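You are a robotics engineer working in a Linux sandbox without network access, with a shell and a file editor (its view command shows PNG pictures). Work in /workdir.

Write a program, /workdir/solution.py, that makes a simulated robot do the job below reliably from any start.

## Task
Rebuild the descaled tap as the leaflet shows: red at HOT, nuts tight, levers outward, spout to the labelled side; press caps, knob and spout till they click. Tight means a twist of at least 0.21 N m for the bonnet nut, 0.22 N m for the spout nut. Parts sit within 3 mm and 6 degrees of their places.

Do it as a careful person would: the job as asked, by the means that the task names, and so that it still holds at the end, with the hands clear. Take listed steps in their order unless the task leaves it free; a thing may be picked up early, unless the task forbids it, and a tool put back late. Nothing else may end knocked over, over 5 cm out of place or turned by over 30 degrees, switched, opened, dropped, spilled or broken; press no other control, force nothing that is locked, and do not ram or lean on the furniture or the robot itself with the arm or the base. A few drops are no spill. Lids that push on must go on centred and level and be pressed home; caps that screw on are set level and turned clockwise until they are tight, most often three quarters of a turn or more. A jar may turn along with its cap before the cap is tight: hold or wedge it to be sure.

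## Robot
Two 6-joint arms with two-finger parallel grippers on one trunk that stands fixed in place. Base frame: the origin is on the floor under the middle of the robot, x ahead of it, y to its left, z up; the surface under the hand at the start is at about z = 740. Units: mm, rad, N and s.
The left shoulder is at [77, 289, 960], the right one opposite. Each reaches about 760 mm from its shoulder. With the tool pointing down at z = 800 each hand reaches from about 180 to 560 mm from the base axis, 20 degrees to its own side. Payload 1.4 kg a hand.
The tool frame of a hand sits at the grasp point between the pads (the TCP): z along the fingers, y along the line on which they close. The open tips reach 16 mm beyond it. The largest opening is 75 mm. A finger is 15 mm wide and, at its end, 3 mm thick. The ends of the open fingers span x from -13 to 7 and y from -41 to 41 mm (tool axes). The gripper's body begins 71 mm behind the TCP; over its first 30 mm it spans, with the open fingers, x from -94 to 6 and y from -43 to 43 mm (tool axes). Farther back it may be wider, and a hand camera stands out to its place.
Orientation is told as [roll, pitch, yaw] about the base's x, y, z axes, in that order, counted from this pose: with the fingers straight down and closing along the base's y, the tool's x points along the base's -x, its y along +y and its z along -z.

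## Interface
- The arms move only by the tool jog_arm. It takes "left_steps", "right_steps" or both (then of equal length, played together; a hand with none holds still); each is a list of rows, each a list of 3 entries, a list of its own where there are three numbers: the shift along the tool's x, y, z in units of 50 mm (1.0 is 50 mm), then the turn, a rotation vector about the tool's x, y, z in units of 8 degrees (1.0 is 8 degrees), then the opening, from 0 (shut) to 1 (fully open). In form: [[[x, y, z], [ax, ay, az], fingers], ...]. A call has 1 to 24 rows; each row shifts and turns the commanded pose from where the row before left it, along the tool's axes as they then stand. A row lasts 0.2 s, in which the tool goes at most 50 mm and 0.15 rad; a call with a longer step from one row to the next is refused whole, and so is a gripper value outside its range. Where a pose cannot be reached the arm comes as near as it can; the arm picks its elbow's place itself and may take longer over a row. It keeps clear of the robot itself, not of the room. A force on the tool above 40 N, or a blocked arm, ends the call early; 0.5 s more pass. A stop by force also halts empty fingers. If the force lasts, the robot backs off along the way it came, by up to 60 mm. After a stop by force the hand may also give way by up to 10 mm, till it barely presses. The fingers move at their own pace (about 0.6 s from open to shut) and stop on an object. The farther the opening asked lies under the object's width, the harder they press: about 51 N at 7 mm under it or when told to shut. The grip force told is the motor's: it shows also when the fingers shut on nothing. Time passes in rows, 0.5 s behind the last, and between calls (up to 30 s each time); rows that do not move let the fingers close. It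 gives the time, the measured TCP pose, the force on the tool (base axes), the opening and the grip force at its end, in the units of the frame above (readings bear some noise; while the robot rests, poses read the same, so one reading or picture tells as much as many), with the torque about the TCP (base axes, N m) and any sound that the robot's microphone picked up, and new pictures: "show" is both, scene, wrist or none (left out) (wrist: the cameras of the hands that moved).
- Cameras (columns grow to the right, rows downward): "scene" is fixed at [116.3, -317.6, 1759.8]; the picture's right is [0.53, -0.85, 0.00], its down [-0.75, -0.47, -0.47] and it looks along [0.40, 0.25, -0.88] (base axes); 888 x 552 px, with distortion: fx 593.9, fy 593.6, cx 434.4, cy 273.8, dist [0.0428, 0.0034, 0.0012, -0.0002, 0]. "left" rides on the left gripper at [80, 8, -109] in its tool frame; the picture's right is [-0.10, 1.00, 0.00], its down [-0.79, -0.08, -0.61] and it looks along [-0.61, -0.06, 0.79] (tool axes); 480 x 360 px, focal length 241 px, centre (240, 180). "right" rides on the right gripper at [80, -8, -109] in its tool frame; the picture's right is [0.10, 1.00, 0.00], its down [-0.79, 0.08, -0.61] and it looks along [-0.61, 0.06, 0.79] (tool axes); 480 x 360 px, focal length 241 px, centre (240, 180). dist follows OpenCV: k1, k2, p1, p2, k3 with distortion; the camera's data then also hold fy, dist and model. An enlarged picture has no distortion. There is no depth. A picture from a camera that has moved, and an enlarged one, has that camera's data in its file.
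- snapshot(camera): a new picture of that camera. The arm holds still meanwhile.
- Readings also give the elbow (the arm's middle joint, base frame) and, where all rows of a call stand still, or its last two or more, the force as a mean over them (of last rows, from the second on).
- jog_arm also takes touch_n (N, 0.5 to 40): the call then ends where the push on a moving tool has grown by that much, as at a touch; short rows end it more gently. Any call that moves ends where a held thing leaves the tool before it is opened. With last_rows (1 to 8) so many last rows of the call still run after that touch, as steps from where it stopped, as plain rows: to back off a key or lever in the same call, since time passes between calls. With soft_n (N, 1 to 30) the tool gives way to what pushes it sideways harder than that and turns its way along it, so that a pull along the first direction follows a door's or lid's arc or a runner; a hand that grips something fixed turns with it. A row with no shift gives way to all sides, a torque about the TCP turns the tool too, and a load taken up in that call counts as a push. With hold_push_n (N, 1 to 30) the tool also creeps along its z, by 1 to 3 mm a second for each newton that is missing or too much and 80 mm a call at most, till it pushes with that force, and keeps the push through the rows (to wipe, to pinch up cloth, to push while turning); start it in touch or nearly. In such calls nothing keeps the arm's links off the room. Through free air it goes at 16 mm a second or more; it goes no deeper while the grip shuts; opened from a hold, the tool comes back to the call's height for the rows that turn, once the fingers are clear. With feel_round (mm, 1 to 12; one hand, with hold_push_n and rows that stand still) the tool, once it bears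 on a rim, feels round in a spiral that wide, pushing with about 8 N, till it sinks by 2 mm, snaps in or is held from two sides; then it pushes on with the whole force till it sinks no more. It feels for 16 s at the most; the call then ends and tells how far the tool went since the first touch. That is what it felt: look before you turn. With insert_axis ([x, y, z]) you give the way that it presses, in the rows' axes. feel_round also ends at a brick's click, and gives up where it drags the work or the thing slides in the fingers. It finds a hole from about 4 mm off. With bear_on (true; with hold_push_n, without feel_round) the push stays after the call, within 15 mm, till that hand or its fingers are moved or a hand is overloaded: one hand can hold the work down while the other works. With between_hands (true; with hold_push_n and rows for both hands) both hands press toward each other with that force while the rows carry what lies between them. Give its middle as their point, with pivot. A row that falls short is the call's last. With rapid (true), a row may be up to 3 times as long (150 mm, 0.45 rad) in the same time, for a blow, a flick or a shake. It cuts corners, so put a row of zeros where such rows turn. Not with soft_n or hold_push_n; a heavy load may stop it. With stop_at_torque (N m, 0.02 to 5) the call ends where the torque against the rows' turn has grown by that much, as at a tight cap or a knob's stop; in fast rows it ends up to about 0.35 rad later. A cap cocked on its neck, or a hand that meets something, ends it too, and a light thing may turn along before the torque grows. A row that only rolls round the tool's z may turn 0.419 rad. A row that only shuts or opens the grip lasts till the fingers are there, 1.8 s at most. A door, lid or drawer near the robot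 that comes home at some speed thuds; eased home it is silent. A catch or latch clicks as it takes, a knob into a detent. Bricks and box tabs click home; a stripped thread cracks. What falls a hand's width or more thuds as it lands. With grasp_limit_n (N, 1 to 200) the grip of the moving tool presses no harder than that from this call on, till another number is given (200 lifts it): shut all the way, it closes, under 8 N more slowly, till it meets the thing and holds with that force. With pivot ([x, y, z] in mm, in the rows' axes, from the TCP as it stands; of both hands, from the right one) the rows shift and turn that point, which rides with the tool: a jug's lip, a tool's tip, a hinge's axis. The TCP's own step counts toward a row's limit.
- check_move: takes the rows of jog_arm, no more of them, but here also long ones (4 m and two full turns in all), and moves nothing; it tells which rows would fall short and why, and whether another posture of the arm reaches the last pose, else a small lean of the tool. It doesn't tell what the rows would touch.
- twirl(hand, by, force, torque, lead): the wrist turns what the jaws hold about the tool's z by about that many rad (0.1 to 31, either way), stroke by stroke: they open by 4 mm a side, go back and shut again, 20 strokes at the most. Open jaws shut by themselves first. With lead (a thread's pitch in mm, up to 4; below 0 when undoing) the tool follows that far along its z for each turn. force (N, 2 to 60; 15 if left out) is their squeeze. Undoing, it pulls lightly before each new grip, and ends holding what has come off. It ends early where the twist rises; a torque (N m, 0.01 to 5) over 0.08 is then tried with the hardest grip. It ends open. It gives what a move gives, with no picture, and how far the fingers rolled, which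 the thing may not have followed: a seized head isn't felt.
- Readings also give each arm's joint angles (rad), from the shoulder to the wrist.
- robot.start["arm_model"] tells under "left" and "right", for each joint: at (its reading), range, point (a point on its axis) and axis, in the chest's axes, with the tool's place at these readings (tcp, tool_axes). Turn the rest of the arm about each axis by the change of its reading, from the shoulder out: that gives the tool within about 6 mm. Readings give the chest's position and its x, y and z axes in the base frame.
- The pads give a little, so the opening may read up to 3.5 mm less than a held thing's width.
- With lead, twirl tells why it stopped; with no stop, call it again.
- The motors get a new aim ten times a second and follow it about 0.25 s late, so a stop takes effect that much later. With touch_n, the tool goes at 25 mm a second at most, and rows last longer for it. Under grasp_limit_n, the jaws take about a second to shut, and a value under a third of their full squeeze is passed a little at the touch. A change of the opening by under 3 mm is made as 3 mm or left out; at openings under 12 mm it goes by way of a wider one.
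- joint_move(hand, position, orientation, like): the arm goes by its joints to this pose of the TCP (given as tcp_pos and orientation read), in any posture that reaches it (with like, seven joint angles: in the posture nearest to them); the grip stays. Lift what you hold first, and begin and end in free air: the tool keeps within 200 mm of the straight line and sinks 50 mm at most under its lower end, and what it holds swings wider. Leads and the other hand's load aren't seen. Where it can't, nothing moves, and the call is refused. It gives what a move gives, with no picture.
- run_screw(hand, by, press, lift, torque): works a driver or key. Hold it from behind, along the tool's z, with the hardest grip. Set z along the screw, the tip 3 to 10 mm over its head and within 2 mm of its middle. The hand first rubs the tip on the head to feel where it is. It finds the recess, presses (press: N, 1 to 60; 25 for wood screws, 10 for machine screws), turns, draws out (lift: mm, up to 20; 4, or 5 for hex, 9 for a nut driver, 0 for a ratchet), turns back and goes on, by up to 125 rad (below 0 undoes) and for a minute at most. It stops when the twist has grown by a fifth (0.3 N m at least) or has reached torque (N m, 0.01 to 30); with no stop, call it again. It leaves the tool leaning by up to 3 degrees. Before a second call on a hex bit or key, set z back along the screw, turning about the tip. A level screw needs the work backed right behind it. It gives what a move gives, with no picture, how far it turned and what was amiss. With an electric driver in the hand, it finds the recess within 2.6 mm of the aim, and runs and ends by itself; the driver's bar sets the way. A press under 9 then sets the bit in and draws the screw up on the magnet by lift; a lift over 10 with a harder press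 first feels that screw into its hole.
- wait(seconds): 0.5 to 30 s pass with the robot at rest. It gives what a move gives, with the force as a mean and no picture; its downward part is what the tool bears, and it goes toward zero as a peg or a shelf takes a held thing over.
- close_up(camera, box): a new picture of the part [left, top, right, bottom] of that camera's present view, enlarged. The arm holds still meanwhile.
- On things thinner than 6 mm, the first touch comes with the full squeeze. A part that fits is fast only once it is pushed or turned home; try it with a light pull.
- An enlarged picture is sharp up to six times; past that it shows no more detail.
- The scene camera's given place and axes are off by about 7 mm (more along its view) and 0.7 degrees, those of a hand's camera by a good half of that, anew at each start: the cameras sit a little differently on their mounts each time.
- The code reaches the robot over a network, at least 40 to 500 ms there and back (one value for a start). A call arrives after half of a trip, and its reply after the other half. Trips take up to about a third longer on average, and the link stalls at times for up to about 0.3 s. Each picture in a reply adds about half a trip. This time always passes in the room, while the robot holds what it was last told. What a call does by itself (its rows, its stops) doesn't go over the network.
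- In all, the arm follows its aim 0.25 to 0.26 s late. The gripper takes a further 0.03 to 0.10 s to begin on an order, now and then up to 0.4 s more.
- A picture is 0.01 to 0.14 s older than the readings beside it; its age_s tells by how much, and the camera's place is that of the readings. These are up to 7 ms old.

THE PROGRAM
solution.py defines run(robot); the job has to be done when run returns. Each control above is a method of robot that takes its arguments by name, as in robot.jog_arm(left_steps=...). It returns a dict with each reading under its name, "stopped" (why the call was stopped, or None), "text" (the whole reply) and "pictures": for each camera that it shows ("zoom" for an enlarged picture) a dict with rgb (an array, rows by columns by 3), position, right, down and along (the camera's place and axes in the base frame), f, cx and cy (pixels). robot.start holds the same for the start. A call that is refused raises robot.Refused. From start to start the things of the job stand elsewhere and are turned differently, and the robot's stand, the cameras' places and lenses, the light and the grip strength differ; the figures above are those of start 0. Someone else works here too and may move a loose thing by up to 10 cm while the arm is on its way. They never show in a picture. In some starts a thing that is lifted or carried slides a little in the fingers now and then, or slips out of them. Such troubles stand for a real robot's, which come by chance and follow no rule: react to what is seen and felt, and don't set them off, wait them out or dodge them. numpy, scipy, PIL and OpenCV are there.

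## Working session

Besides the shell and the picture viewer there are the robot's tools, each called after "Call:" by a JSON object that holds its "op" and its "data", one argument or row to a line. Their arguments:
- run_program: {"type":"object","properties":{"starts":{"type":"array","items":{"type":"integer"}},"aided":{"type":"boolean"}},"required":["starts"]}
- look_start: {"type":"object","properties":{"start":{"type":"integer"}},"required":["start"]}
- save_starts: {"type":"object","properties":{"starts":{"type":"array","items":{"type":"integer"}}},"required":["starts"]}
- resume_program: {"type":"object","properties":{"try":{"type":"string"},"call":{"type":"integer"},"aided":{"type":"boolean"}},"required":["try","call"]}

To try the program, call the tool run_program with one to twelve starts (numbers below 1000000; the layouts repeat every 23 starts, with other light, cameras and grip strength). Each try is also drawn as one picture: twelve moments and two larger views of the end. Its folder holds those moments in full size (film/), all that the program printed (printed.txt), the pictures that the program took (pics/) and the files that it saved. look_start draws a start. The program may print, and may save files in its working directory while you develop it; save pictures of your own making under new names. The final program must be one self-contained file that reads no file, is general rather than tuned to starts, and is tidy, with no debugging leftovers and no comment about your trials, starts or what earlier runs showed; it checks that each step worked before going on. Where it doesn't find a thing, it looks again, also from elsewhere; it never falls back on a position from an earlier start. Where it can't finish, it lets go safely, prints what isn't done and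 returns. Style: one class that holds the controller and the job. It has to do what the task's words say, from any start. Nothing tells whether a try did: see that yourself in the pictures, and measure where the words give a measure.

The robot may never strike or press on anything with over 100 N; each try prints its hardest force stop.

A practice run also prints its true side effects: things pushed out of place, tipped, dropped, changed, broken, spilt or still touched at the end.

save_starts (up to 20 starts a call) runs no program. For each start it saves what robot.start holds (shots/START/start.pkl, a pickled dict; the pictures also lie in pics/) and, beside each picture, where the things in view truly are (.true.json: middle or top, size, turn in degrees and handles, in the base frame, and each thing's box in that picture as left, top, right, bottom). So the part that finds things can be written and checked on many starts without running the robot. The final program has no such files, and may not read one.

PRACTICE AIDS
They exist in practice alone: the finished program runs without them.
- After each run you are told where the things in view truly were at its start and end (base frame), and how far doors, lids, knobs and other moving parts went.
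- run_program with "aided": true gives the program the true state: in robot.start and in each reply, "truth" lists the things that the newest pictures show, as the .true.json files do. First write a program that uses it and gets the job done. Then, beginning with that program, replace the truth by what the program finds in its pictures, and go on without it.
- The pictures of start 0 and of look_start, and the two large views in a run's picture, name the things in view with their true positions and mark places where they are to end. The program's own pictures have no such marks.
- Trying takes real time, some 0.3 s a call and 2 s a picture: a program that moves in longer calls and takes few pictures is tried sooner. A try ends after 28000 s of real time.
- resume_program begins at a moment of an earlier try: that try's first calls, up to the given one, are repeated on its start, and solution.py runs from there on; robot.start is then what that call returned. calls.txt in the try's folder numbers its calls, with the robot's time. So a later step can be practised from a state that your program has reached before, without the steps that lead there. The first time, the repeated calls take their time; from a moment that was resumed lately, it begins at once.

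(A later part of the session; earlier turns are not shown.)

```bash
cd /workdir && python3 - <<'E'
import pickle,numpy as np,sys
np.set_printoptions(precision=1,suppress=True,linewidth=200)
for run,lo,hi in ('059_start123',262,284),('059_start126',262,293):
  P=pickle.load(open('/workdir/runs/%s/log.pkl'%run,'rb')); print(run)
  for e in P['log'][lo:hi]:
    r=e['reply']; t=[(x['centre'],x['tilt']) for x in r.get('truth') or [] if 'seal' in x['name']]
    h='left' if 'left_steps' in e['args'] else 'right'
    if e['name']=='jog_arm': print(e['n'],h,len(e['args'][h+'_steps']),np.array(r[h+'_tcp_pos']),np.degrees(r[h+'_orientation']).round(),r[h+'_width'],r[h+'_grasp_force'],np.array(r[h+'_contact_force']),t)
    else: print(e['n'],e['name'],e['args'].get('camera'),t)
E
grep -A3 "^## seal" runs/059_start1{17,23,26}/trace.txt | grep "##"; cat dev/nv.py | head -20
```

```text
059_start123
263 close_up left [([521.0, -99.0, 830.0], 1)]
264 right 5 [ 519.4 -102.   845.6] [  2. -14.  18.] 15.4 5.1 [-3.2 -1.4 -0.5] [([521.0, -100.0, 830.0], 1)]
265 close_up right [([521.0, -100.0, 830.0], 1)]
266 close_up left [([521.0, -100.0, 830.0], 1)]
267 right 7 [ 518.4 -102.2  840.1] [  1. -13.  18.] 15.4 5.2 [-5.3 -2.  -0.7] [([520.0, -100.0, 826.0], 1)]
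268 close_up right [([520.0, -101.0, 825.0], 1)]
269 close_up left [([520.0, -101.0, 825.0], 1)]
270 right 1 [ 519.1 -102.4  840.8] [  1. -13.  18.] 15.4 5.4 [-4.3 -1.2 -1. ] [([521.0, -100.0, 826.0], 1)]
271 right 4 [ 521.3 -101.6  843. ] [  1. -14.  18.] 20.0 0.1 [-2.1 -0.5 -0.1] [([556.0, -88.0, 802.0], 90)]
272 right 4 [ 521.3 -101.4  843.1] [  1. -14.  18.] 23.1 0.1 [-1.1 -0.3 -0.4] [([556.0, -88.0, 802.0], 90)]
273 right 4 [ 521.3 -101.5  843.2] [  1. -14.  18.] 26.0 0.0 [ 0.1  0.2 -0.6] [([556.0, -88.0, 802.0], 90)]
274 right 4 [ 521.4 -101.6  843.2] [  1. -14.  18.] 40.9 0.1 [-0.1 -0.3  0.1] [([556.0, -88.0, 802.0], 90)]
275 right 8 [ 523.4 -100.6  881.5] [  1. -14.  18.] 40.9 0.1 [-5.7 -2.9 -0.6] [([556.0, -88.0, 802.0], 90)]
276 close_up right [([556.0, -88.0, 802.0], 90)]
277 close_up left [([556.0, -88.0, 802.0], 90)]
278 right 4 [ 523.2 -101.1  881.5] [  2. -14.  17.] 75.0 0.0 [-5.3 -1.7 -1.1] [([556.0, -88.0, 802.0], 90)]
279 right 14 [ 446.  -276.8  955.1] [  7. -21.  36.] 75.0 0.1 [3.6 1.  1.8] [([556.0, -88.0, 802.0], 90)]
280 right 14 [ 353.4 -334.7  959.7] [  2. -31.  50.] 75.0 0.1 [ 1.2 -0.3  0.8] [([556.0, -88.0, 802.0], 90)]
281 close_up right [([556.0, -88.0, 802.0], 90)]
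282 close_up left [([556.0, -88.0, 802.0], 90)]
283 close_up right [([556.0, -88.0, 802.0], 90)]
284 close_up left [([556.0, -88.0, 802.0], 90)]
059_start126
263 close_up left [([520.0, -101.0, 823.0], 5)]
264 close_up right [([520.0, -101.0, 823.0], 5)]
265 left 5 [ 517.  -108.6  868.9] [ -3. -36. -37.] 19.2 0.0 [-3.8  3.9 -1.4] [([520.0, -101.0, 823.0], 5)]
266 left 5 [ 517.3 -110.5  865.9] [ -3. -36. -36.] 19.2 0.0 [-4.1  3.2 -0.8] [([520.0, -101.0, 823.0], 5)]
267 left 5 [ 515.3 -107.8  862.6] [ -3. -35. -36.] 19.2 0.1 [0.4 0.7 0.3] [([520.0, -101.0, 823.0], 5)]
268 close_up left [([520.0, -101.0, 823.0], 5)]
269 close_up right [([520.0, -101.0, 823.0], 5)]
270 left 5 [ 515.4 -107.6  862.6] [ -3. -35. -36.] 19.2 0.1 [ 1.3 -0.3  0.9] [([520.0, -101.0, 823.0], 5)]
271 left 5 [ 516.6 -108.1  865. ] [ -3. -35. -36.] 19.2 0.2 [ 2.  -2.   1.7] [([520.0, -101.0, 823.0], 5)]
272 left 5 [ 517.1 -107.3  862.7] [ -3. -35. -35.] 19.2 0.1 [-0.7 -0.1  0.3] [([520.0, -101.0, 823.0], 5)]
273 left 5 [ 515.9 -108.9  863.1] [ -4. -35. -35.] 19.2 0.0 [ 0.9 -0.1  0.3] [([520.0, -101.0, 823.0], 5)]
274 left 5 [ 515.7 -108.5  862.4] [ -3. -35. -35.] 19.2 0.0 [ 3.2 -3.  -0.1] [([520.0, -101.0, 823.0], 5)]
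275 close_up left [([520.0, -101.0, 823.0], 5)]
276 close_up right [([520.0, -101.0, 823.0], 5)]
277 left 5 [ 516.3 -108.   862.2] [ -3. -35. -36.] 19.2 0.1 [ 0.2  0.3 -1.1] [([520.0, -101.0, 823.0], 5)]
278 left 5 [ 516.3 -108.3  861.8] [ -3. -35. -36.] 19.2 0.0 [-0.2 -0.3  0. ] [([520.0, -101.0, 823.0], 5)]
279 close_up left [([520.0, -101.0, 823.0], 5)]
280 close_up right [([520.0, -101.0, 823.0], 5)]
281 left 6 [ 517.2 -109.   854.5] [ -3. -35. -36.] 19.2 0.0 [-4.   4.8  0. ] [([520.0, -101.0, 823.0], 5)]
282 left 5 [ 517.3 -109.2  852. ] [ -3. -35. -36.] 19.2 0.8 [-1.3  2.2  2.2] [([520.0, -101.0, 823.0], 3)]
283 close_up left [([520.0, -101.0, 823.0], 3)]
284 left 5 [ 517.1 -108.9  848.7] [ -3. -34. -36.] 19.2 0.2 [-1.6  0.4  4.4] [([520.0, -100.0, 821.0], 9)]
285 close_up left [([520.0, -100.0, 821.0], 9)]
286 left 5 [ 517.6 -108.4  846.8] [ -3. -34. -36.] 19.2 0.0 [-1.2  0.3  8.1] [([520.0, -100.0, 821.0], 11)]
287 close_up left [([520.0, -100.0, 821.0], 11)]
288 left 5 [ 522.8 -114.4  835.5] [ -3. -36. -36.] 20.0 3.9 [ 3.5 -2.3  7.4] [([521.0, -101.0, 819.0], 17)]
289 close_up left [([521.0, -101.0, 819.0], 17)]
290 left 4 [ 527.4 -114.9  842.1] [ -3. -37. -36.] 19.2 0.0 [-4.7  4.5 -0.3] [([521.0, -101.0, 819.0], 17)]
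291 left 6 [ 526.9 -114.1  843.6] [ -3. -36. -36.] 19.2 0.0 [ 0.   0.1 -1.3] [([521.0, -101.0, 819.0], 17)]
292 joint_move None [([521.0, -101.0, 819.0], 17)]
293 left 4 [ 526.7 -114.4  843.4] [ -2. -36. -36.] 41.3 0.0 [ 1.1 -1.  -0.8] [([521.0, -101.0, 819.0], 17)]
runs/059_start117/trace.txt:## seal right  tipped 0 ('right', 14, 0) yaw 39 23 call 210
runs/059_start117/trace.txt:## seal right  tipped 0 ('right', 20, 0) yaw 44 23 call 373
runs/059_start123/trace.txt:## seal right  tipped 0 ('right', 14, 0) yaw 43 22 call 228
runs/059_start126/trace.txt:## seal left  tipped 0 ('left', 38, 0) yaw -19 -41 call 219
from viz import *
import sys
L=pickle.load(open(sys.argv[1]+'/log.pkl','rb')); N=L['out']['notes']
if len(sys.argv)>2 and sys.argv[2][0]=='n':
    lo,hi=map(int,sys.argv[2][1:].split(':')); sys.argv[2]=','.join(str(n['k']) for n in N if lo<=n['n']<=hi and ('r' in sys.argv[3:] or n['tag']!='register'))
if len(sys.argv)==2: print(' '.join('%d:%s/%s/%.2f'%(n['k'],n['tag'][0],n['name'][:4],n['share']) for n in N)); sys.exit()
ks=[]
for a in sys.argv[2].split(','):
    ks+=list(range(int(a.split(':')[0]),int(a.split(':')[1]))) if ':' in a else [int(a)]
for k in ks: attach(sys.argv[1],N[k]['view'])
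plain='p' in sys.argv[3:]; sc=[float(x) for x in sys.argv[3:] if x[0] in '01']; sc=sc[0] if sc else .8
ims=[over(N[k]['view'],[] if plain else [N[k]['edges']],k=sc*480/N[k]['view'].rgb.shape[1],flip=N[k]['view'].rgb.shape[1]!=888,text='%d n%d %s %s %.2f'%(N[k]['k'],N[k]['n'],N[k]['tag'],N[k]['name'],N[k]['share'])) for k in ks]
mosaic(ims,'m1.png',max(1,int(1560/(480*sc))))
```

```bash
cd /workdir && cat > dev/lags.py <<'E'
import pickle,glob,sys,numpy as np
np.set_printoptions(precision=0,suppress=True,linewidth=200)
for r in sorted(glob.glob('/workdir/runs/'+sys.argv[1]+'*')):
    s=''
    for t in 'cal','1','2','3','7','10','14','18':
        try: a=pickle.load(open(r+'/ck_%s.pkl'%t,'rb'))['arms'][1]
        except FileNotFoundError: continue
        s+=' |%3d%4d %3d%4d'%(*a['lag'][:,1]*1000,*a['lag'][:,2]*1000)
    print(r[-3:],s)
E
python3 dev/lags.py 059;python3 dev/lags.py 057
```

```text
115  | 30 -37  12 -25 | 23 -32  12 -26 | 22 -31  11 -26 | 27 -31  13 -30 | 27 -34  18 -26 | 26 -37  21 -23 | 25 -33  10 -27 | 24 -32  14 -18
116  | 30 -37  12 -25 | 26 -35  12 -25 | 24 -34  13 -26 | 31 -40  20 -21 | 31 -39  16 -25 | 31 -35  28 -13 | 24 -35  21 -27 | 28 -41  10 -28
117  | 30 -37  12 -25 | 24 -31  11 -25 | 23 -39  11 -17 | 26 -38  14 -24 | 23 -41  19 -15 | 27 -40  22 -16 | 24 -35  16 -16 | 29 -42  15 -22
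118  | 30 -37  12 -25 | 23 -35  12 -21 | 21 -32  15 -27 | 26 -34  21 -22 | 26 -41  15 -19 | 31 -42  18 -15 | 25 -44   7 -12 | 30 -41   8 -31
119  | 30 -37  12 -25 | 25 -34  12 -23 | 29 -36  10 -24 | 38 -32   2 -27 | 31 -38  13 -18 | 26 -40  15 -22 | 29 -39  10 -14 | 30 -38  11 -29
120  | 30 -37  12 -25 | 26 -33  12 -25 | 24 -40  14 -19 | 22 -41  21 -30 | 28 -42  19 -24 | 28 -46  20 -20 | 23 -42  21 -24 | 26 -41  15 -21
121  | 30 -37  12 -25 | 27 -33   8 -29 | 24 -38   9 -19 | 30 -39  16 -22 | 28 -38  14 -23 | 25 -42  17 -19 | 25 -41   6 -28 | 27 -36   8 -18
122  | 30 -37  12 -25 | 28 -31  12 -22 | 27 -35   9 -25 | 34 -32  13 -26 | 31 -35  14 -24 | 25 -47  20  -7 | 28 -36   8 -24 | 28 -36   9 -38
123  | 30 -37  12 -25 | 24 -33  13 -26 | 20 -33  11 -26
124  | 30 -37  12 -25 | 19 -37  10 -21 | 25 -39  13 -16 | 26 -40  11 -33 | 28 -35  20 -24 | 19 -35 -19 -53 | 28 -38   1 -22 | 25 -36   7 -24
125  | 30 -37  12 -25 | 29 -30  12 -25 | 26 -35  15 -20 | 29 -38  26 -29 | 31 -39  18 -30 | 28 -37  17 -31 | 26 -36  14 -25 | 26 -35   6 -34
126  | 30 -37  12 -25 | 24 -33  12 -21 | 26 -35  10 -20 | 26 -35  10 -20 | 27 -37  11 -17 | 26 -39   0 -25 | 25 -43  19 -19 | 24 -38  16 -28
100  | 30 -37  12 -25 | 24 -32   9 -26 | 28 -34   9 -24 | 29 -35   8 -24 | 26 -36   9 -20 | 24 -41   7 -15 | 22 -36   9 -15 | 24 -36  13 -13
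101  | 30 -37  12 -25 | 22 -35  14 -28 | 25 -37  13 -25 | 22 -42  -4 -33 | 27 -42  16 -18 | 47 -38  23 -25 | 29 -40   6 -15 | 28 -37   7 -30
102  | 30 -37  12 -25 | 25 -33  12 -24 | 24 -31  14 -27 | 27 -32   4 -46 | 28 -35  11 -28 | 22 -36  14 -21 | 28 -31  20 -29 | 23 -36  14 -20
103  | 30 -37  12 -25 | 24 -35  16 -25 | 24 -33  17 -29 | 24 -33  17 -29 | 26 -38  14 -19 | 26 -36  15 -27 | 28 -41  19 -20 | 26 -36  12 -27
t92  | 30 -37  12 -25 | 24 -30  11 -24 | 21 -36   9 -23 | 27 -36  20 -20 | 29 -33  15 -26 | 16 -36  -1 -23 | 23 -32   1 -28 | 23 -32  11 -21
t93  | 30 -37  12 -25 | 25 -35  12 -24 | 26 -37  13 -21 | 29 -40  26 -23 | 27 -35  15 -27 | 29 -40  11 -42 | 27 -38   2 -29 | 28 -43  11 -28
t94  | 30 -37  12 -25 | 27 -33   7 -23 | 25 -34  10 -25 | 25 -34  15 -32 | 29 -37  13 -23 | 25 -41   8 -19 | 26 -38   0 -38 | 26 -41  19 -27
t95  | 30 -37  12 -25 | 27 -35  12 -23 | 23 -36  12 -21 | 27 -34   4 -34 | 30 -36  18 -26 | 32 -41  12 -35 | 31 -34  13 -19 | 28 -36   6 -25
t96  | 30 -37  12 -25 | 22 -38  12 -20 | 26 -35   9 -21 | 26 -39   8 -18 | 33 -38  13 -23 | 36 -43  13 -14 | 28 -40   5 -25 | 29 -40  14 -19
t97  | 30 -37  12 -25 | 20 -36  12 -24 | 24 -38  10 -25 | 27 -39  15 -36 | 27 -43  20 -20 | 27 -40  15 -27 | 25 -33  15 -25 | 29 -36  16 -38
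t98  | 30 -37  12 -25 | 25 -31   9 -28 | 21 -36   7 -25 | 31 -37  14 -34 | 28 -36  14 -27 | 29 -43   6  -4 | 28 -38   0 -27 | 23 -41  15 -17
t99  | 30 -37  12 -25 | 23 -35  12 -23 | 26 -34  10 -24 | 29 -37   6 -34 | 25 -37  10 -28 | 28 -35  16 -18 | 29 -37   5 -19 | 31 -43  13 -20
```

```bash
cd /workdir && ls && wc -l src/*.py && cat src/a_head.py src/c_const.py src/m_motion.py
```

```text
__pycache__
dev
exp
m.png
m1.png
m2.png
m3.png
pics
runs
shots
solution.py
src
start0
   119 src/a_head.py
   331 src/b_solids.py
    24 src/b_tap.py
    46 src/b_uparts.py
    66 src/b_vkinds.py
    47 src/c_const.py
   247 src/m_motion.py
    98 src/n_see.py
   275 src/p_plan.py
   215 src/p_survey.py
   503 src/q_handle.py
    61 src/q_screw.py
    74 src/q_swing.py
   203 src/r_job.py
     4 src/z_run.py
  2313 total
"""Rebuilds the basin tap, part by part, in the order of its leaflet.

Lengths are in mm, angles in rad.  Poses are 4 x 4 matrices.  A small motion is six numbers: a shift, then a rotation
vector about a given point.
"""
import re
from contextlib import suppress
from itertools import product
from types import SimpleNamespace as Record

import cv2
import numpy as np
from scipy.optimize import least_squares
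from scipy.spatial import cKDTree
from scipy.spatial.transform import Rotation

DEG = np.pi / 180
AHEAD, LEFT, UP = np.eye(3)
FINGERS_DOWN = np.diag([-1.0, 1.0, -1.0])
UNTURNED = np.zeros((1, 3))
TIPPED = np.vstack([UNTURNED] + [[np.cos(a), np.sin(a), 0] for a in np.arange(6) * np.pi / 3]) * 9 * DEG
JOINTS = [0, 1, 3, 4, 5, 6]
FINGERTIP, PAD = np.array([7.0, 0.0, 16.0]), np.array([0.5, 0.0, 12.0])
TIP_CORNERS, HEEL = np.array([FINGERTIP, [-6, 0, 16]]), np.array([[-94, 50, -64], [-94, -50, -64]])
CAMERA_BODY, CAMERA_RADIUS = np.array([87.0, 0.0, -118.0]), 30.0
SPARE = 16.0


# ---------------------------------------------------------------------------------------------------------------- poses

def turn(vector):
    return cv2.Rodrigues(np.array(vector, float))[0]


def frame(position=(0, 0, 0), rotation=np.eye(3)):
    pose = np.eye(4)
    pose[:3, :3], pose[:3, 3] = rotation, position
    return pose


def inverse(pose):
    return frame(-pose[:3, :3].T @ pose[:3, 3], pose[:3, :3].T)


def apply(pose, points):
    return np.asarray(points, float) @ pose[:3, :3].T + pose[:3, 3]


def shifted(pose, by):
    return frame(pose[:3, 3] + by, pose[:3, :3])


def shifts(*ranges):
    """All shifts on a grid, as poses.  Each range is an array of vectors."""
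    vectors = np.zeros((1, 3))
    for steps in ranges:
        vectors = (vectors[:, None] + steps).reshape(-1, 3)
    poses = np.tile(np.eye(4), (len(vectors), 1, 1))
    poses[:, :3, 3] = vectors
    return poses


def both_ways(direction, reach, step):
    return np.outer(np.arange(-int(reach / step), int(reach / step) + 1) * step, direction)


def motion(step, pivot):
    rotation = turn(step[3:])
    return frame(pivot + step[:3] - rotation @ pivot, rotation)


def difference(start, end):
    return np.r_[end[:3, 3] - start[:3, 3], cv2.Rodrigues(end[:3, :3] @ start[:3, :3].T)[0][:, 0]]


def leaning(tilt, yaw):
    """The tool's orientation with the fingers leaning by tilt from straight down toward the heading yaw."""
    return turn([0, 0, yaw]) @ turn([0, -tilt, 0]) @ FINGERS_DOWN


def spin(angle, point=np.zeros(3)):
    """A turn about the vertical through a point."""
    return motion(np.array([0, 0, 0, 0, 0, angle]), point)


def lean_of(pose):
    return float(np.arccos(np.clip(pose[2, 2], -1, 1)))


def resting(place, yaw=0.0, tipped=0, height=0.0):
    """The pose of a thing over a place, with its top tipped by so many degrees toward the heading yaw."""
    return frame(place + height * UP, turn(yaw * UP) @ turn(tipped * DEG * LEFT))


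def tipping(pose):
    """By how many degrees a thing at rest is tipped, in steps of six."""
    return 6 * round(lean_of(pose) / (6 * DEG)) if lean_of(pose) > 26 * DEG else 0


def bearing(vector):
    return float(np.arctan2(vector[1], vector[0]))


def wrap(angle, period=2 * np.pi):
    return (angle + period / 2) % period - period / 2


def unit(vectors):
    return vectors / np.maximum(np.linalg.norm(vectors, axis=-1, keepdims=True), 1e-9)


def best_first(entries):
    """Sorts entries by the score that each begins with."""
    return sorted(entries, key=lambda entry: -entry[0])


def norm(vector):
    return float(np.linalg.norm(vector))


# The joints: how far each trails its aim (moving up, moving down), and how it answers a short kick.
LAG = np.array([[6, 30, 12, 22, 18, 15], [-6, -37, -25, -22, -18, -15]]) / 1000
KICK = np.array([15, 45, 0, 30, 26, 19]) / 1000
PULSE_YIELD = np.array([0.45, 0.6, 1, 0.44, 0.33, 0.37])
LONGEST_PULSE = np.array([5, 8, 1, 14, 14, 20]) / 1000
SCATTER = np.array([1.5, 2.0, 0, 0.8, 0.6, 0.6]) / 1000
SHOULDER, ELBOW = 1, 2
STIFFNESS = np.array([80, 80, 80, 10, 10, 10]) * 1000.0
STRAIGHTEST_ELBOW = 0.5

# How far an arm's joint zeros, base and camera may be off, and what a calibrated arm still misses.
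CALIBRATION_SPREAD = np.r_[[0.03] * 6, 14, 14, 2.5, 0.004, 0.004, 0.015, 0.3, 0.3, 0.3, [0.005] * 3]
MODEL_ERROR = np.array([0.8, 0.8, 0.8, 0.004, 0.004, 0.004])

TABLE = 740.0
WORK_MIDDLE = np.array([520.0, 0.0, TABLE])     # round which the tap and the rack are looked for
OVERHEAD = 235.0                                # the hand's height over the table while it surveys it
HOVER = 4.0                                     # a part's height over a gate while it is lined up
TRAVEL_GAP = 20.0                               # what a travelling hand keeps between itself and everything else
STROKE = 60 * DEG                               # how far a nut is turned with one grip
TIGHT = 0.4                                     # the twist beyond the wrist's friction that ends a nut's turning (N m)
ASKEW = 7 * DEG                                 # the lean from which on a part is not pressed in its middle
RELAY_COST = 12.0                               # how awkward a grip may be before a stop on the table is better
ATTEMPTS = 7
PUSHES = np.array([2, 5, 8, 11, 15, 19, 23, 27, 31, 34])     # N


class Setback(Exception):
    """A step did not work as planned."""


class TapBuilder:
    def __init__(self, robot):
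        self.robot, self.clicked = robot, False
        self.scene_camera = self.camera_pose(robot.start['pictures']['scene'])
        self.arms = self.left, self.right = self.make_arm('left'), self.make_arm('right')
        self.tap, self.rack, self.hot_side = None, None, 0
        self.parts = [Record(name=name, colour=colour, kind=KINDS[name], solids=SHAPES[name], state='lost', pose=None,
                             seat=None, grip=None, width=0.0, route=None, tried=[], on_post=False, jammed=False,
                             sag=0.0) for name, colour, _ in STEPS]

    @staticmethod
    def camera_pose(picture):
        axes = np.array([picture['right'], picture['down'], picture['along']]).T
        return frame(picture['position'], Rotation.from_matrix(axes).as_matrix())


    # ------------------------------------------------------------------------------------------------------ kinematics

    def make_arm(self, name):
        start = self.robot.start
        model = start['arm_model'][name]
        chest = frame(start['chest position'], np.array(start['chest axes']).T)
        tool = Rotation.from_matrix(np.array(model['tool_axes']).T).as_matrix()
        arm = Record(name=name, side=1 if name == 'left' else -1, at=np.array(model['at'])[JOINTS],
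                     limits=np.array(model['range'])[JOINTS], points=apply(chest, np.array(model['point'])[JOINTS]),
                     axes=unit(np.array(model['axis'])[JOINTS] @ chest[:3, :3].T),
                     home=chest @ frame(model['tcp'], tool), base=np.eye(4), zero=np.zeros(6), lag=LAG.copy(),
                     kick=np.zeros((2, 6)), opening=75.0, sightings=[], fit=np.zeros(18), held=None, in_step=False,
                     post=None, fingers_seen=False)
        arm.q, arm.aim = arm.at.copy(), arm.at.copy()
        self.read(arm, start)
        arm.mount = inverse(arm.reading) @ self.camera_pose(start['pictures'][name])
        arm.given_mount = arm.mount.copy()
        return arm

    @staticmethod
    def forward(arm, q):
        """The tool's pose and Jacobian at the joint angles q."""
        rotation, shift, points, axes = np.eye(3), np.zeros(3), [], []
        for point, axis, angle in zip(arm.points, arm.axes, q - arm.at):
            points.append(rotation @ point + shift)
            axes.append(rotation @ axis)
            rotation = rotation @ turn(axis * angle)
            shift = points[-1] - rotation @ point
        pose, axes = frame(shift, rotation) @ arm.home, np.array(axes)
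        return pose, np.vstack([np.cross(axes, pose[:3, 3] - points).T, axes.T])

    def solve(self, arm, pose, q=None):
        """The joint readings at which the tool truly stands at pose, or None if that is out of reach."""
        goal, weight = inverse(arm.base) @ pose, np.array([1, 1, 1, 200, 200, 200])
        if q is None:
            q = np.array([bearing(goal[:3, 3] - arm.points[0]), 0.8, 1.2, 0.9, 1.57, 0.0])
        q = q + arm.zero
        low, high = arm.limits[:, 0] + 0.06, arm.limits[:, 1] - 0.06
        low[2] = STRAIGHTEST_ELBOW
        for _ in range(25):
            now, jacobian = self.forward(arm, q)
            error = difference(now, goal) * weight
            if norm(error) < 0.02:
                return q - arm.zero
            step = np.linalg.lstsq(jacobian * weight[:, None], error, rcond=None)[0]
            q = np.clip(q + step / max(1, 2.5 * np.abs(step).max()), low, high)
        return None

    def tool(self, arm, q=None):
        """Where the tool truly is, now or at the joint readings q."""
        return arm.base @ self.forward(arm, arm.zero + (arm.q if q is None else q))[0]

    def jacobian(self, arm, point, q=None):
        """How a point that rides with the tool moves, and how the tool turns, with each joint."""
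        pose, jacobian = self.forward(arm, arm.zero + (arm.q if q is None else q))
        jacobian = np.kron(np.eye(2), arm.base[:3, :3]) @ jacobian
        jacobian[:3] += np.cross(jacobian[3:].T, point - (arm.base @ pose)[:3, 3]).T
        return jacobian

    # ---------------------------------------------------------------------------------------------------------- motion

    def read(self, arm, reply):
        rotation = Rotation.from_euler('xyz', reply[arm.name + '_orientation']).as_matrix() @ FINGERS_DOWN
        arm.reading = frame(reply[arm.name + '_tcp_pos'], rotation)
        arm.width, arm.grip = reply[arm.name + '_width'], reply[arm.name + '_grasp_force']
        arm.force, arm.torque = (np.array(reply[arm.name + key]) for key in ('_contact_force', '_wrist_torque'))
        q = np.array(reply[arm.name + '_joint angles'])[JOINTS]
        pose, jacobian = self.forward(arm, q)
        weight = np.array([3, 3, 3, 1000, 1000, 1000])
        arm.q = q + np.linalg.lstsq(np.vstack([jacobian * weight[:, None], 1400 * np.eye(6)]),
                                    np.r_[difference(pose, arm.reading) * weight, np.zeros(6)], rcond=None)[0]

    def call(self, control, **arguments):
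        try:
            reply = getattr(self.robot, control)(**arguments)
        except self.robot.Refused as refusal:
            raise Setback(f'the robot refused: {refusal}') from refusal
        if 'left_tcp_pos' in reply:
            for arm in self.arms:
                self.read(arm, reply)
        self.clicked |= bool(re.search('heard:.*(snap|click)', reply.get('text', '')))
        return reply

    def synchronise(self, arm):
        """Gives the arm an absolute command, so that the aim of its motors is known again.  Where the robot will not
        take one, the aim is taken to be where the arm is."""
        pose = self.forward(arm, arm.q)[0]
        orientation = Rotation.from_matrix(pose[:3, :3] @ FINGERS_DOWN).as_euler('xyz')
        arm.aim = arm.q.copy()
        with suppress(Setback):
            self.call('joint_move', hand=arm.name, position=pose[:3, 3].tolist(), orientation=orientation.tolist())
            arm.in_step = True

    def send(self, arm, aims, **options):
        """Plays joint aims as rows.  Returns why the robot stopped, or None."""
        if not arm.in_step:
            self.synchronise(arm)
        rows, row_aims, aim, pose = [], [], arm.aim, self.forward(arm, arm.aim)[0]
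        for goal in aims:
            step = difference(pose, self.forward(arm, goal)[0])
            pieces = int(max(norm(step[:3]) / 48, norm(step[3:]) / 0.14)) + 1
            for piece in range(1, pieces + 1):
                row_aims.append(aim + (goal - aim) * piece / pieces)
                after = self.forward(arm, row_aims[-1])[0]
                step = difference(np.eye(4), inverse(pose) @ after)
                rows.append([(step[:3] / 50).tolist(), (step[3:] / (8 * DEG)).tolist(), min(arm.opening / 75, 1.0)])
                pose = after
            aim = goal
        calls = -(-len(rows) // 24)
        for batch in np.array_split(np.arange(len(rows)), calls):
            reply = self.call('jog_arm', **{arm.name + '_steps': [rows[i] for i in batch]}, **options)
            arm.aim = row_aims[batch[-1]]
            if reply['stopped'] or 'out of reach' in reply['text']:
                arm.aim, arm.in_step = arm.q.copy(), False
                return reply['stopped'] or 'it fell short'
        return None

    @staticmethod
    def led(arm, q, travel=0.0):
        """The aim that brings the joints to q against their load, and against their friction on the way of travel."""
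        middle, half = arm.lag.mean(0) + (arm.held.sag if arm.held else 0), (arm.lag[0] - arm.lag[1]) / 2
        return q + middle + half * np.clip(travel / 0.001, -1, 1)

    def follow(self, arm, path, **options):
        """Moves along a path of joint readings, slowing down toward its end so as not to overshoot.  Learns from the
        end how far each joint trails its aim."""
        lengths = np.abs(np.diff([arm.q, *path], axis=0)).max(1)
        pieces = (lengths / (0.018 + 0.45 * (lengths.sum() - lengths.cumsum()))).astype(int) + 1
        path = np.vstack([np.linspace(a, b, count + 1)[1:] for a, b, count in zip([arm.q, *path], path, pieces)])
        travel = np.diff(np.vstack([arm.q, path]), axis=0)
        aims = [self.led(arm, q, way) for q, way in zip(path, travel)]
        before = arm.q
        stopped = self.send(arm, aims + aims[-1:], **options)
        OUT.setdefault('ends', []).append((self.robot.n, arm.name, arm.held and arm.held.name, arm.q, path[-1], travel[-1], arm.aim, difference(self.tool(arm, path[-1]), self.tool(arm))))  # DEV
        if not stopped:
            for j in np.flatnonzero((np.abs(travel[-1]) > 0.001) & ((arm.q - before) * np.sign(travel[-1]) > 0.03)):
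                way = int(travel[-1, j] < 0)
                arm.lag[way, j] += 0.5 * np.clip((arm.aim - self.led(arm, arm.q, travel[-1]))[j], -0.015, 0.015)
        return stopped

    def line(self, arm, start, end, stride, q):
        """Joint readings along a straight line between two poses of the tool."""
        step = difference(start, end)
        count = int(max(norm(step[:3]), 250 * norm(step[3:])) / stride) + 1
        path = []
        for i in range(1, count + 1):
            found = self.solve(arm, motion(step * i / count, start[:3, 3]) @ start, path[-1] if path else q)
            if found is not None:
                path.append(found)
            elif i == count:
                raise Setback('a pose is out of reach')
        return path

    def lines(self, arm, poses, stride):
        path = [arm.q]
        for start, end in zip([self.tool(arm), *poses], poses):
            path += self.line(arm, start, end, stride, path[-1])
        return path[1:]

    def move(self, arm, pose, stride=20, **options):
        return self.follow(arm, self.lines(arm, [pose], stride), **options)

    def loaded(self, arm, q, force, point):
        """The aim at which the tool, held up at q, pushes straight down at a point with that force."""
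        bend = self.jacobian(arm, point, q)[:3].T @ (-force * UP) / STIFFNESS
        return self.led(arm, q, bend) + bend

    def ease(self, arm):
        """Takes the load off an arm, a little at a time, without moving it."""
        aim = self.led(arm, arm.q)
        self.send(arm, np.linspace(arm.aim, aim, int(np.abs(aim - arm.aim).max() / 0.04) + 2)[1:])

    def set_fingers(self, arm, opening, **options):
        arm.opening = opening
        self.send(arm, [arm.aim] * 4, **options)

    def pulse(self, arm, step):
        """Moves the joints by a few mrad each with one short kick, as they would stick and jump under a steady aim."""
        step = step / max(1.0, (np.abs(step) / LONGEST_PULSE).max())
        sign, size, way = np.sign(step), np.abs(step), ((step < 0).astype(int), np.arange(6))
        before, rest = arm.q, self.led(arm, arm.q)
        kick = sign * (KICK + arm.kick[way] + size / PULSE_YIELD)
        self.expect(self.send(arm, [rest, rest, rest + kick, rest + step, rest + step]))
        gone = sign * (arm.q - before)
        OUT.setdefault('pulses', []).append((arm.name, before, step, kick, arm.q - before))  # DEV
        change = np.where(gone < 0.0005, np.maximum(size, 0.0012), 0.5 * (size - gone)) / PULSE_YIELD
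        arm.kick[way] = np.clip(arm.kick[way] + np.abs(sign) * np.clip(change, -0.008, 0.005), -0.6 * KICK, 0.6 * KICK)
        crept = (arm.q - before) * (sign == 0)
        arm.lag -= np.clip(crept, -0.004, 0.004) * (np.abs(crept) > 0.003)

    def settle(self, arm, pose, point, tolerance, tries, slack=3 * DEG):
        """Brings a point of the tool to within tolerance of where it is with the tool at pose."""
        scale = np.r_[tolerance, 3 * DEG, 3 * DEG, slack]
        for _ in range(tries):
            now = self.tool(arm) @ frame(point)
            error = difference(now, pose @ frame(point)) / scale
            step = self.best_step(self.jacobian(arm, now[:3, 3]) / scale[:, None], error)
            if np.abs(error).max() < 1 or not step.any():
                return
            self.pulse(arm, step)

    @staticmethod
    def best_step(jacobian, error):
        """The joint step that is likely to leave the least error, given that every joint that moves also scatters.
        The elbow is left out: it jumps too far."""
        best, least = np.zeros(6), np.inf
        reach = np.linalg.norm(jacobian, axis=0)
        for choice in range(1, 64):
            used = np.array([choice >> j & 1 for j in range(6)], bool)
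            step = np.zeros(6)
            step[used] = np.linalg.lstsq(np.vstack([jacobian[:, used], np.diag(0.2 * reach[used])]),
                                         np.r_[error, np.zeros(used.sum())], rcond=None)[0]
            cost = norm(error - jacobian @ step) ** 2 + norm(reach * np.hypot(0.25 * step, SCATTER * used)) ** 2
            if cost < least and not used[ELBOW] and np.abs(step[used]).min() > 0.0006:
                best, least = step, cost
        return best

    def dip(self, arm, depth):
        """Lowers the tool with the shoulder alone, so that the other joints keep still, and gently, so that it stops on
        whatever it meets.  Returns how far it sank."""
        before, rest = self.tool(arm), self.led(arm, arm.q)
        goal = arm.q[SHOULDER] + depth / -self.jacobian(arm, before[:3, 3])[2, SHOULDER]
        lead, aim = 0.9 * LAG[0, SHOULDER], rest.copy()
        while lead < 1.7 * LAG[0, SHOULDER] and goal - arm.q[SHOULDER] > 0.002:
            start, aim = aim, rest.copy()
            aim[SHOULDER] = goal + lead + (arm.held.sag[SHOULDER] if arm.held else 0)
            self.expect(self.send(arm, [*np.linspace(start, aim, int(norm(aim - start) / 0.008) + 2)[1:], aim]))
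            print('      dip lead %.0f left %.1f' % (lead * 1000, (goal - arm.q[SHOULDER]) * 1000), arm.force)  # DEV
            lead += np.clip(goal - arm.q[SHOULDER], 0.004, 0.012)
        return before[2, 3] - self.tool(arm)[2, 3]

    def bear_down(self, arm, point, done, limit, listening=False):
        """Pushes down at a point, harder and harder, till done() holds or the robot stops.  The shoulder alone moves;
        the other joints only take up their share of the load.  A click between two calls would go unheard, so while
        it is listening for one, each push rises and falls within a call."""
        rest, bend = self.led(arm, arm.q), -self.jacobian(arm, point)[2] / STIFFNESS
        for force in PUSHES[PUSHES <= limit]:
            rest[SHOULDER] = arm.q[SHOULDER] + LAG[0, SHOULDER]
            aim = rest + force * bend
            aims = [*np.linspace(arm.aim, aim, 5)[1:], aim]
            if listening:
                aims += [aim] * 5 + list(np.linspace(aim, rest + 0.5 * force * bend, 4)[1:])
            stopped = self.send(arm, aims)
            print('    bear', force, arm.force)  # DEV
            if stopped or done():
                return
```

```bash
cd /workdir && cat src/q_screw.py src/b_vkinds.py
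```

```text
    # -------------------------------------------------------------------------------------------------------- screwing

    def arc(self, arm, pose, axis, start, end, stride=4 * DEG):
        """Joint readings that take the tool clockwise round an axis, between two angles from a pose."""
        path = [arm.q]
        for angle in np.linspace(start, end, int(abs(end - start) / stride) + 2):
            path.append(self.solve(arm, spin(-angle, axis) @ pose, path[-1]))
            if path[-1] is None:
                raise Setback('a pose is out of reach')
        return path[1:]

    def twist(self, arm, pose, axis, start, end, force=2, **options):
        """Turns what is held between two angles, bearing lightly on it.  Returns whether the torque stopped it."""
        path = self.arc(arm, pose, axis, start, end)
        aims = [self.led(arm, q, q - before) - force * self.jacobian(arm, axis, q)[2] / STIFFNESS
                for before, q in zip(path, path[1:])]
        stopped = self.send(arm, aims + aims[-1:], **options)
        print('    twist %.0f %.0f' % (start / DEG, end / DEG), arm.torque[2], arm.width, stopped or '')  # DEV
        if stopped and 'torque' not in stopped:
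            self.expect(stopped)
        return bool(stopped)

    def screw(self, arm, grip):
        """Turns the held nut, stroke by stroke, till it is tight.  Strokes start at the heading of the planned grip."""
        part = arm.held
        axis, idle, heights = (self.tool(arm) @ part.grip)[:3, 3], [], [self.height(part)]
        angle = min(wrap(bearing(grip[:3, 1]) - bearing(self.tool(arm)[:3, 1])), STROKE - 5 * DEG)
        pose = spin(angle, axis) @ self.tool(arm)
        for stroke in range(1, 61):
            stopped = self.twist(arm, pose, axis, angle, STROKE, stop_at_torque=0.25)
            if stopped:
                angle = wrap(bearing(pose[:3, 1]) - bearing(self.tool(arm)[:3, 1]))
            else:
                angle = STROKE
                idle.append(arm.torque[2])
            friction = np.median(idle[:5]) if idle else 0.15
            while arm.torque[2] - friction < TIGHT and angle < STROKE:
                self.twist(arm, pose, axis, angle, angle + 3 * DEG)
                angle += 3 * DEG
            tight = arm.torque[2] - friction >= TIGHT and self.is_gripping(arm, part)
            self.ease(arm)
            self.set_fingers(arm, part.kind.opening + 2)
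            part.state, arm.held = 'loose', None
            if tight:
                return self.lift(arm)
            back = shifted(pose, -2 * UP)
            self.expect(self.follow(arm, self.arc(arm, back, axis, angle, 0, 8 * DEG)))
            self.settle(arm, back, FINGERTIP, (3.5, 3.5, 3), 3, 5 * DEG)
            if stroke % 4 == 1:
                if not self.sight_placed(arm, part, 25):
                    raise Setback('it cannot be seen on its post')
                heights.append(self.height(part))
                pose, axis = shifted(pose, (heights[-1] - heights[-2]) * UP), axis + (heights[-1] - heights[-2]) * UP
                if len(heights) > 5 and heights[-1] > max(heights[-4] - 0.5, 1.0):
                    raise Setback('it does not take the thread')
            self.set_fingers(arm, 0, grasp_limit_n=part.kind.squeeze)
            if abs(arm.width - part.width) > 5:
                raise Setback('the fingers missed it')
            angle = 0
        raise Setback('it does not get tight')

def kind(hold, width, squeeze, gates, seat, sights, period=0, headings=(), tilts=range(8, 57, 6), entry=7.0, play=0.6):
    """How a kind of part is handled, with angles in degrees.

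    hold: how high up the fingertips take it.  width, squeeze (N): the grip there.
    gates: the heights over the table at which its bottom meets something on its way down.
    entry: how far it is taken past a gate.  play: how far off it may be there.  seat: the height at which it ends.
    sights: the (x, z, span) of what is looked at meanwhile.
    period, headings: for a part that is not round, its symmetry and the sides from which the hand can take it.
    """
    return Record(hold=hold * UP, width=width, squeeze=squeeze, gates=gates, entry=entry, play=play, seat=seat,
                  sights=sights, period=period * DEG, keyed=period == 360, headings=np.array(headings) * DEG,
                  tilts=np.array(tilts) * DEG, opening=width + SPARE)


KINDS = {
    'ring': kind(1.2, 48.9, 40, (80,), 50, [(0, -6, 98)]),
    'seal': kind(2, 24.9, 20, (80,), 66, [(0, -2, 70)], entry=1),
    'washer': kind(3.5, 16.5, 20, (80,), 56, [(0, -2, 70)], entry=1),
    'cartridge': kind(21, 15, 40, (80,), 66, [(0, 17, 85)], tilts=range(8, 69, 6)),
    'bonnet nut': kind(2, 32, 40, (120, 90), 74, [(0, -3, 70)], 60, range(30, 360, 60)),
    'spout nut': kind(10, 35.8, 40, (80,), 58, [(0, 12, 76)]),
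    'bell': kind(8, 46.9, 40, (120, 88, 61), 58, [(0, 10, 94)]),
    'lever': kind(2, 25, 40, (120,), 100, [(20, 0, 90)], 360, [*range(-30, 31, 15), *range(135, 226, 15)]),
    'cap': kind(3.5, 17.9, 30, (120,), 113.5, [(0, -4, 70)]),
    'rod': kind(70, 5.9, 30, (68,), 50, [(0, 10, 70), (0, 62, 90)]),
    'knob': kind(4, 16, 45, (140,), 133, [(0, -22, 115)]),
    'spout': kind(STUB + 30, 2 * TUBE, 200, (98,), 98 - STUB, [(0, 22, 90), (BOW, 120, 170)], 360,
                  [*range(100, 131, 3), *range(230, 261, 3)], range(62, 75, 3), 10, 1.3),
}

# Rubber parts are held by closing the fingers only to these openings.
SOFT = {'seal': 17.0, 'washer': 13.3}

# Parts that sit tight: the opening with which the fingertips push them home, and the height at which they bear on them.
PUSHED = {'seal': (19.5, 10), 'washer': (0, 10), 'cartridge': (0, 54), 'cap': (0, 12), 'knob': (0, 18)}
CLICKING = 'cap', 'knob', 'spout'

# What the parts weigh (N), where that is enough to bend the arm.
WEIGHTS = {'spout': 1.3}

# Parts that stay free to swing: the point by which they are set straight, its width, and how far off it may end.
HANDLES = {'lever': ((47, 0, 3), 11.5, 2.2), 'knob': ((0, 0, 4), 16, 2.0)}

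# A lever hangs a little till its cap is on; a seal that tips off its post stays hooked on it.
DROOP = motion(np.array([0, 0, 0, 0, 4 * DEG, 0]), 12.5 * AHEAD)
HOOKED = resting(2 * AHEAD, tipped=46, height=10)

# The colours of parts against the table's, as logarithms of ratios; how high the parts in the rack stand.
TINTS = {('seal', None): (-0.4, 0.07, -0.44), ('washer', None): (-0.72, -0.88, -1.0),
         ('knob', None): (-0.1, -0.3, -0.8), ('bonnet nut', None): (-0.13, -0.22, -0.95),
         ('cap', 'red'): (0.5, -0.6, -0.8), ('cap', 'blue'): (-0.5, -0.3, 0.1)}
RACKED = {'cartridge': 24, 'rod': 0, 'spout': 38 - STUB}

# How a part may come to rest after a fall: by how many degrees it is tipped, and how high its bottom's middle is then.
FALLEN = {'seal': {90: 12.45}, 'washer': {90: 8.25}, 'cartridge': {102: 15},
          'bonnet nut': {90: 16, 180: 14}, 'spout nut': {90: 17.9, 180: 40}, 'bell': {90: 23.45, 108: 30.5, 180: 42},
          'cap': {90: 8.95, 180: 12}, 'knob': {90: 8, 180: 18}}

# The leaflet's steps: each part, its colour, and its post (1 on the HOT side, -1 on the COLD side, 0 in the middle).
STEPS = [('ring', None, 1), ('ring', None, 0), ('ring', None, -1),
         ('seal', None, 0), ('washer', None, 1), ('washer', None, -1),
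         ('cartridge', 'red', 1), ('cartridge', 'blue', -1),
         ('bonnet nut', None, 1), ('bonnet nut', None, -1), ('spout nut', None, 0),
         ('bell', None, 1), ('bell', None, -1), ('lever', None, -1), ('lever', None, 1),
         ('cap', 'red', 1), ('cap', 'blue', -1), ('rod', None, 0), ('knob', None, 0), ('spout', None, 0)]
```

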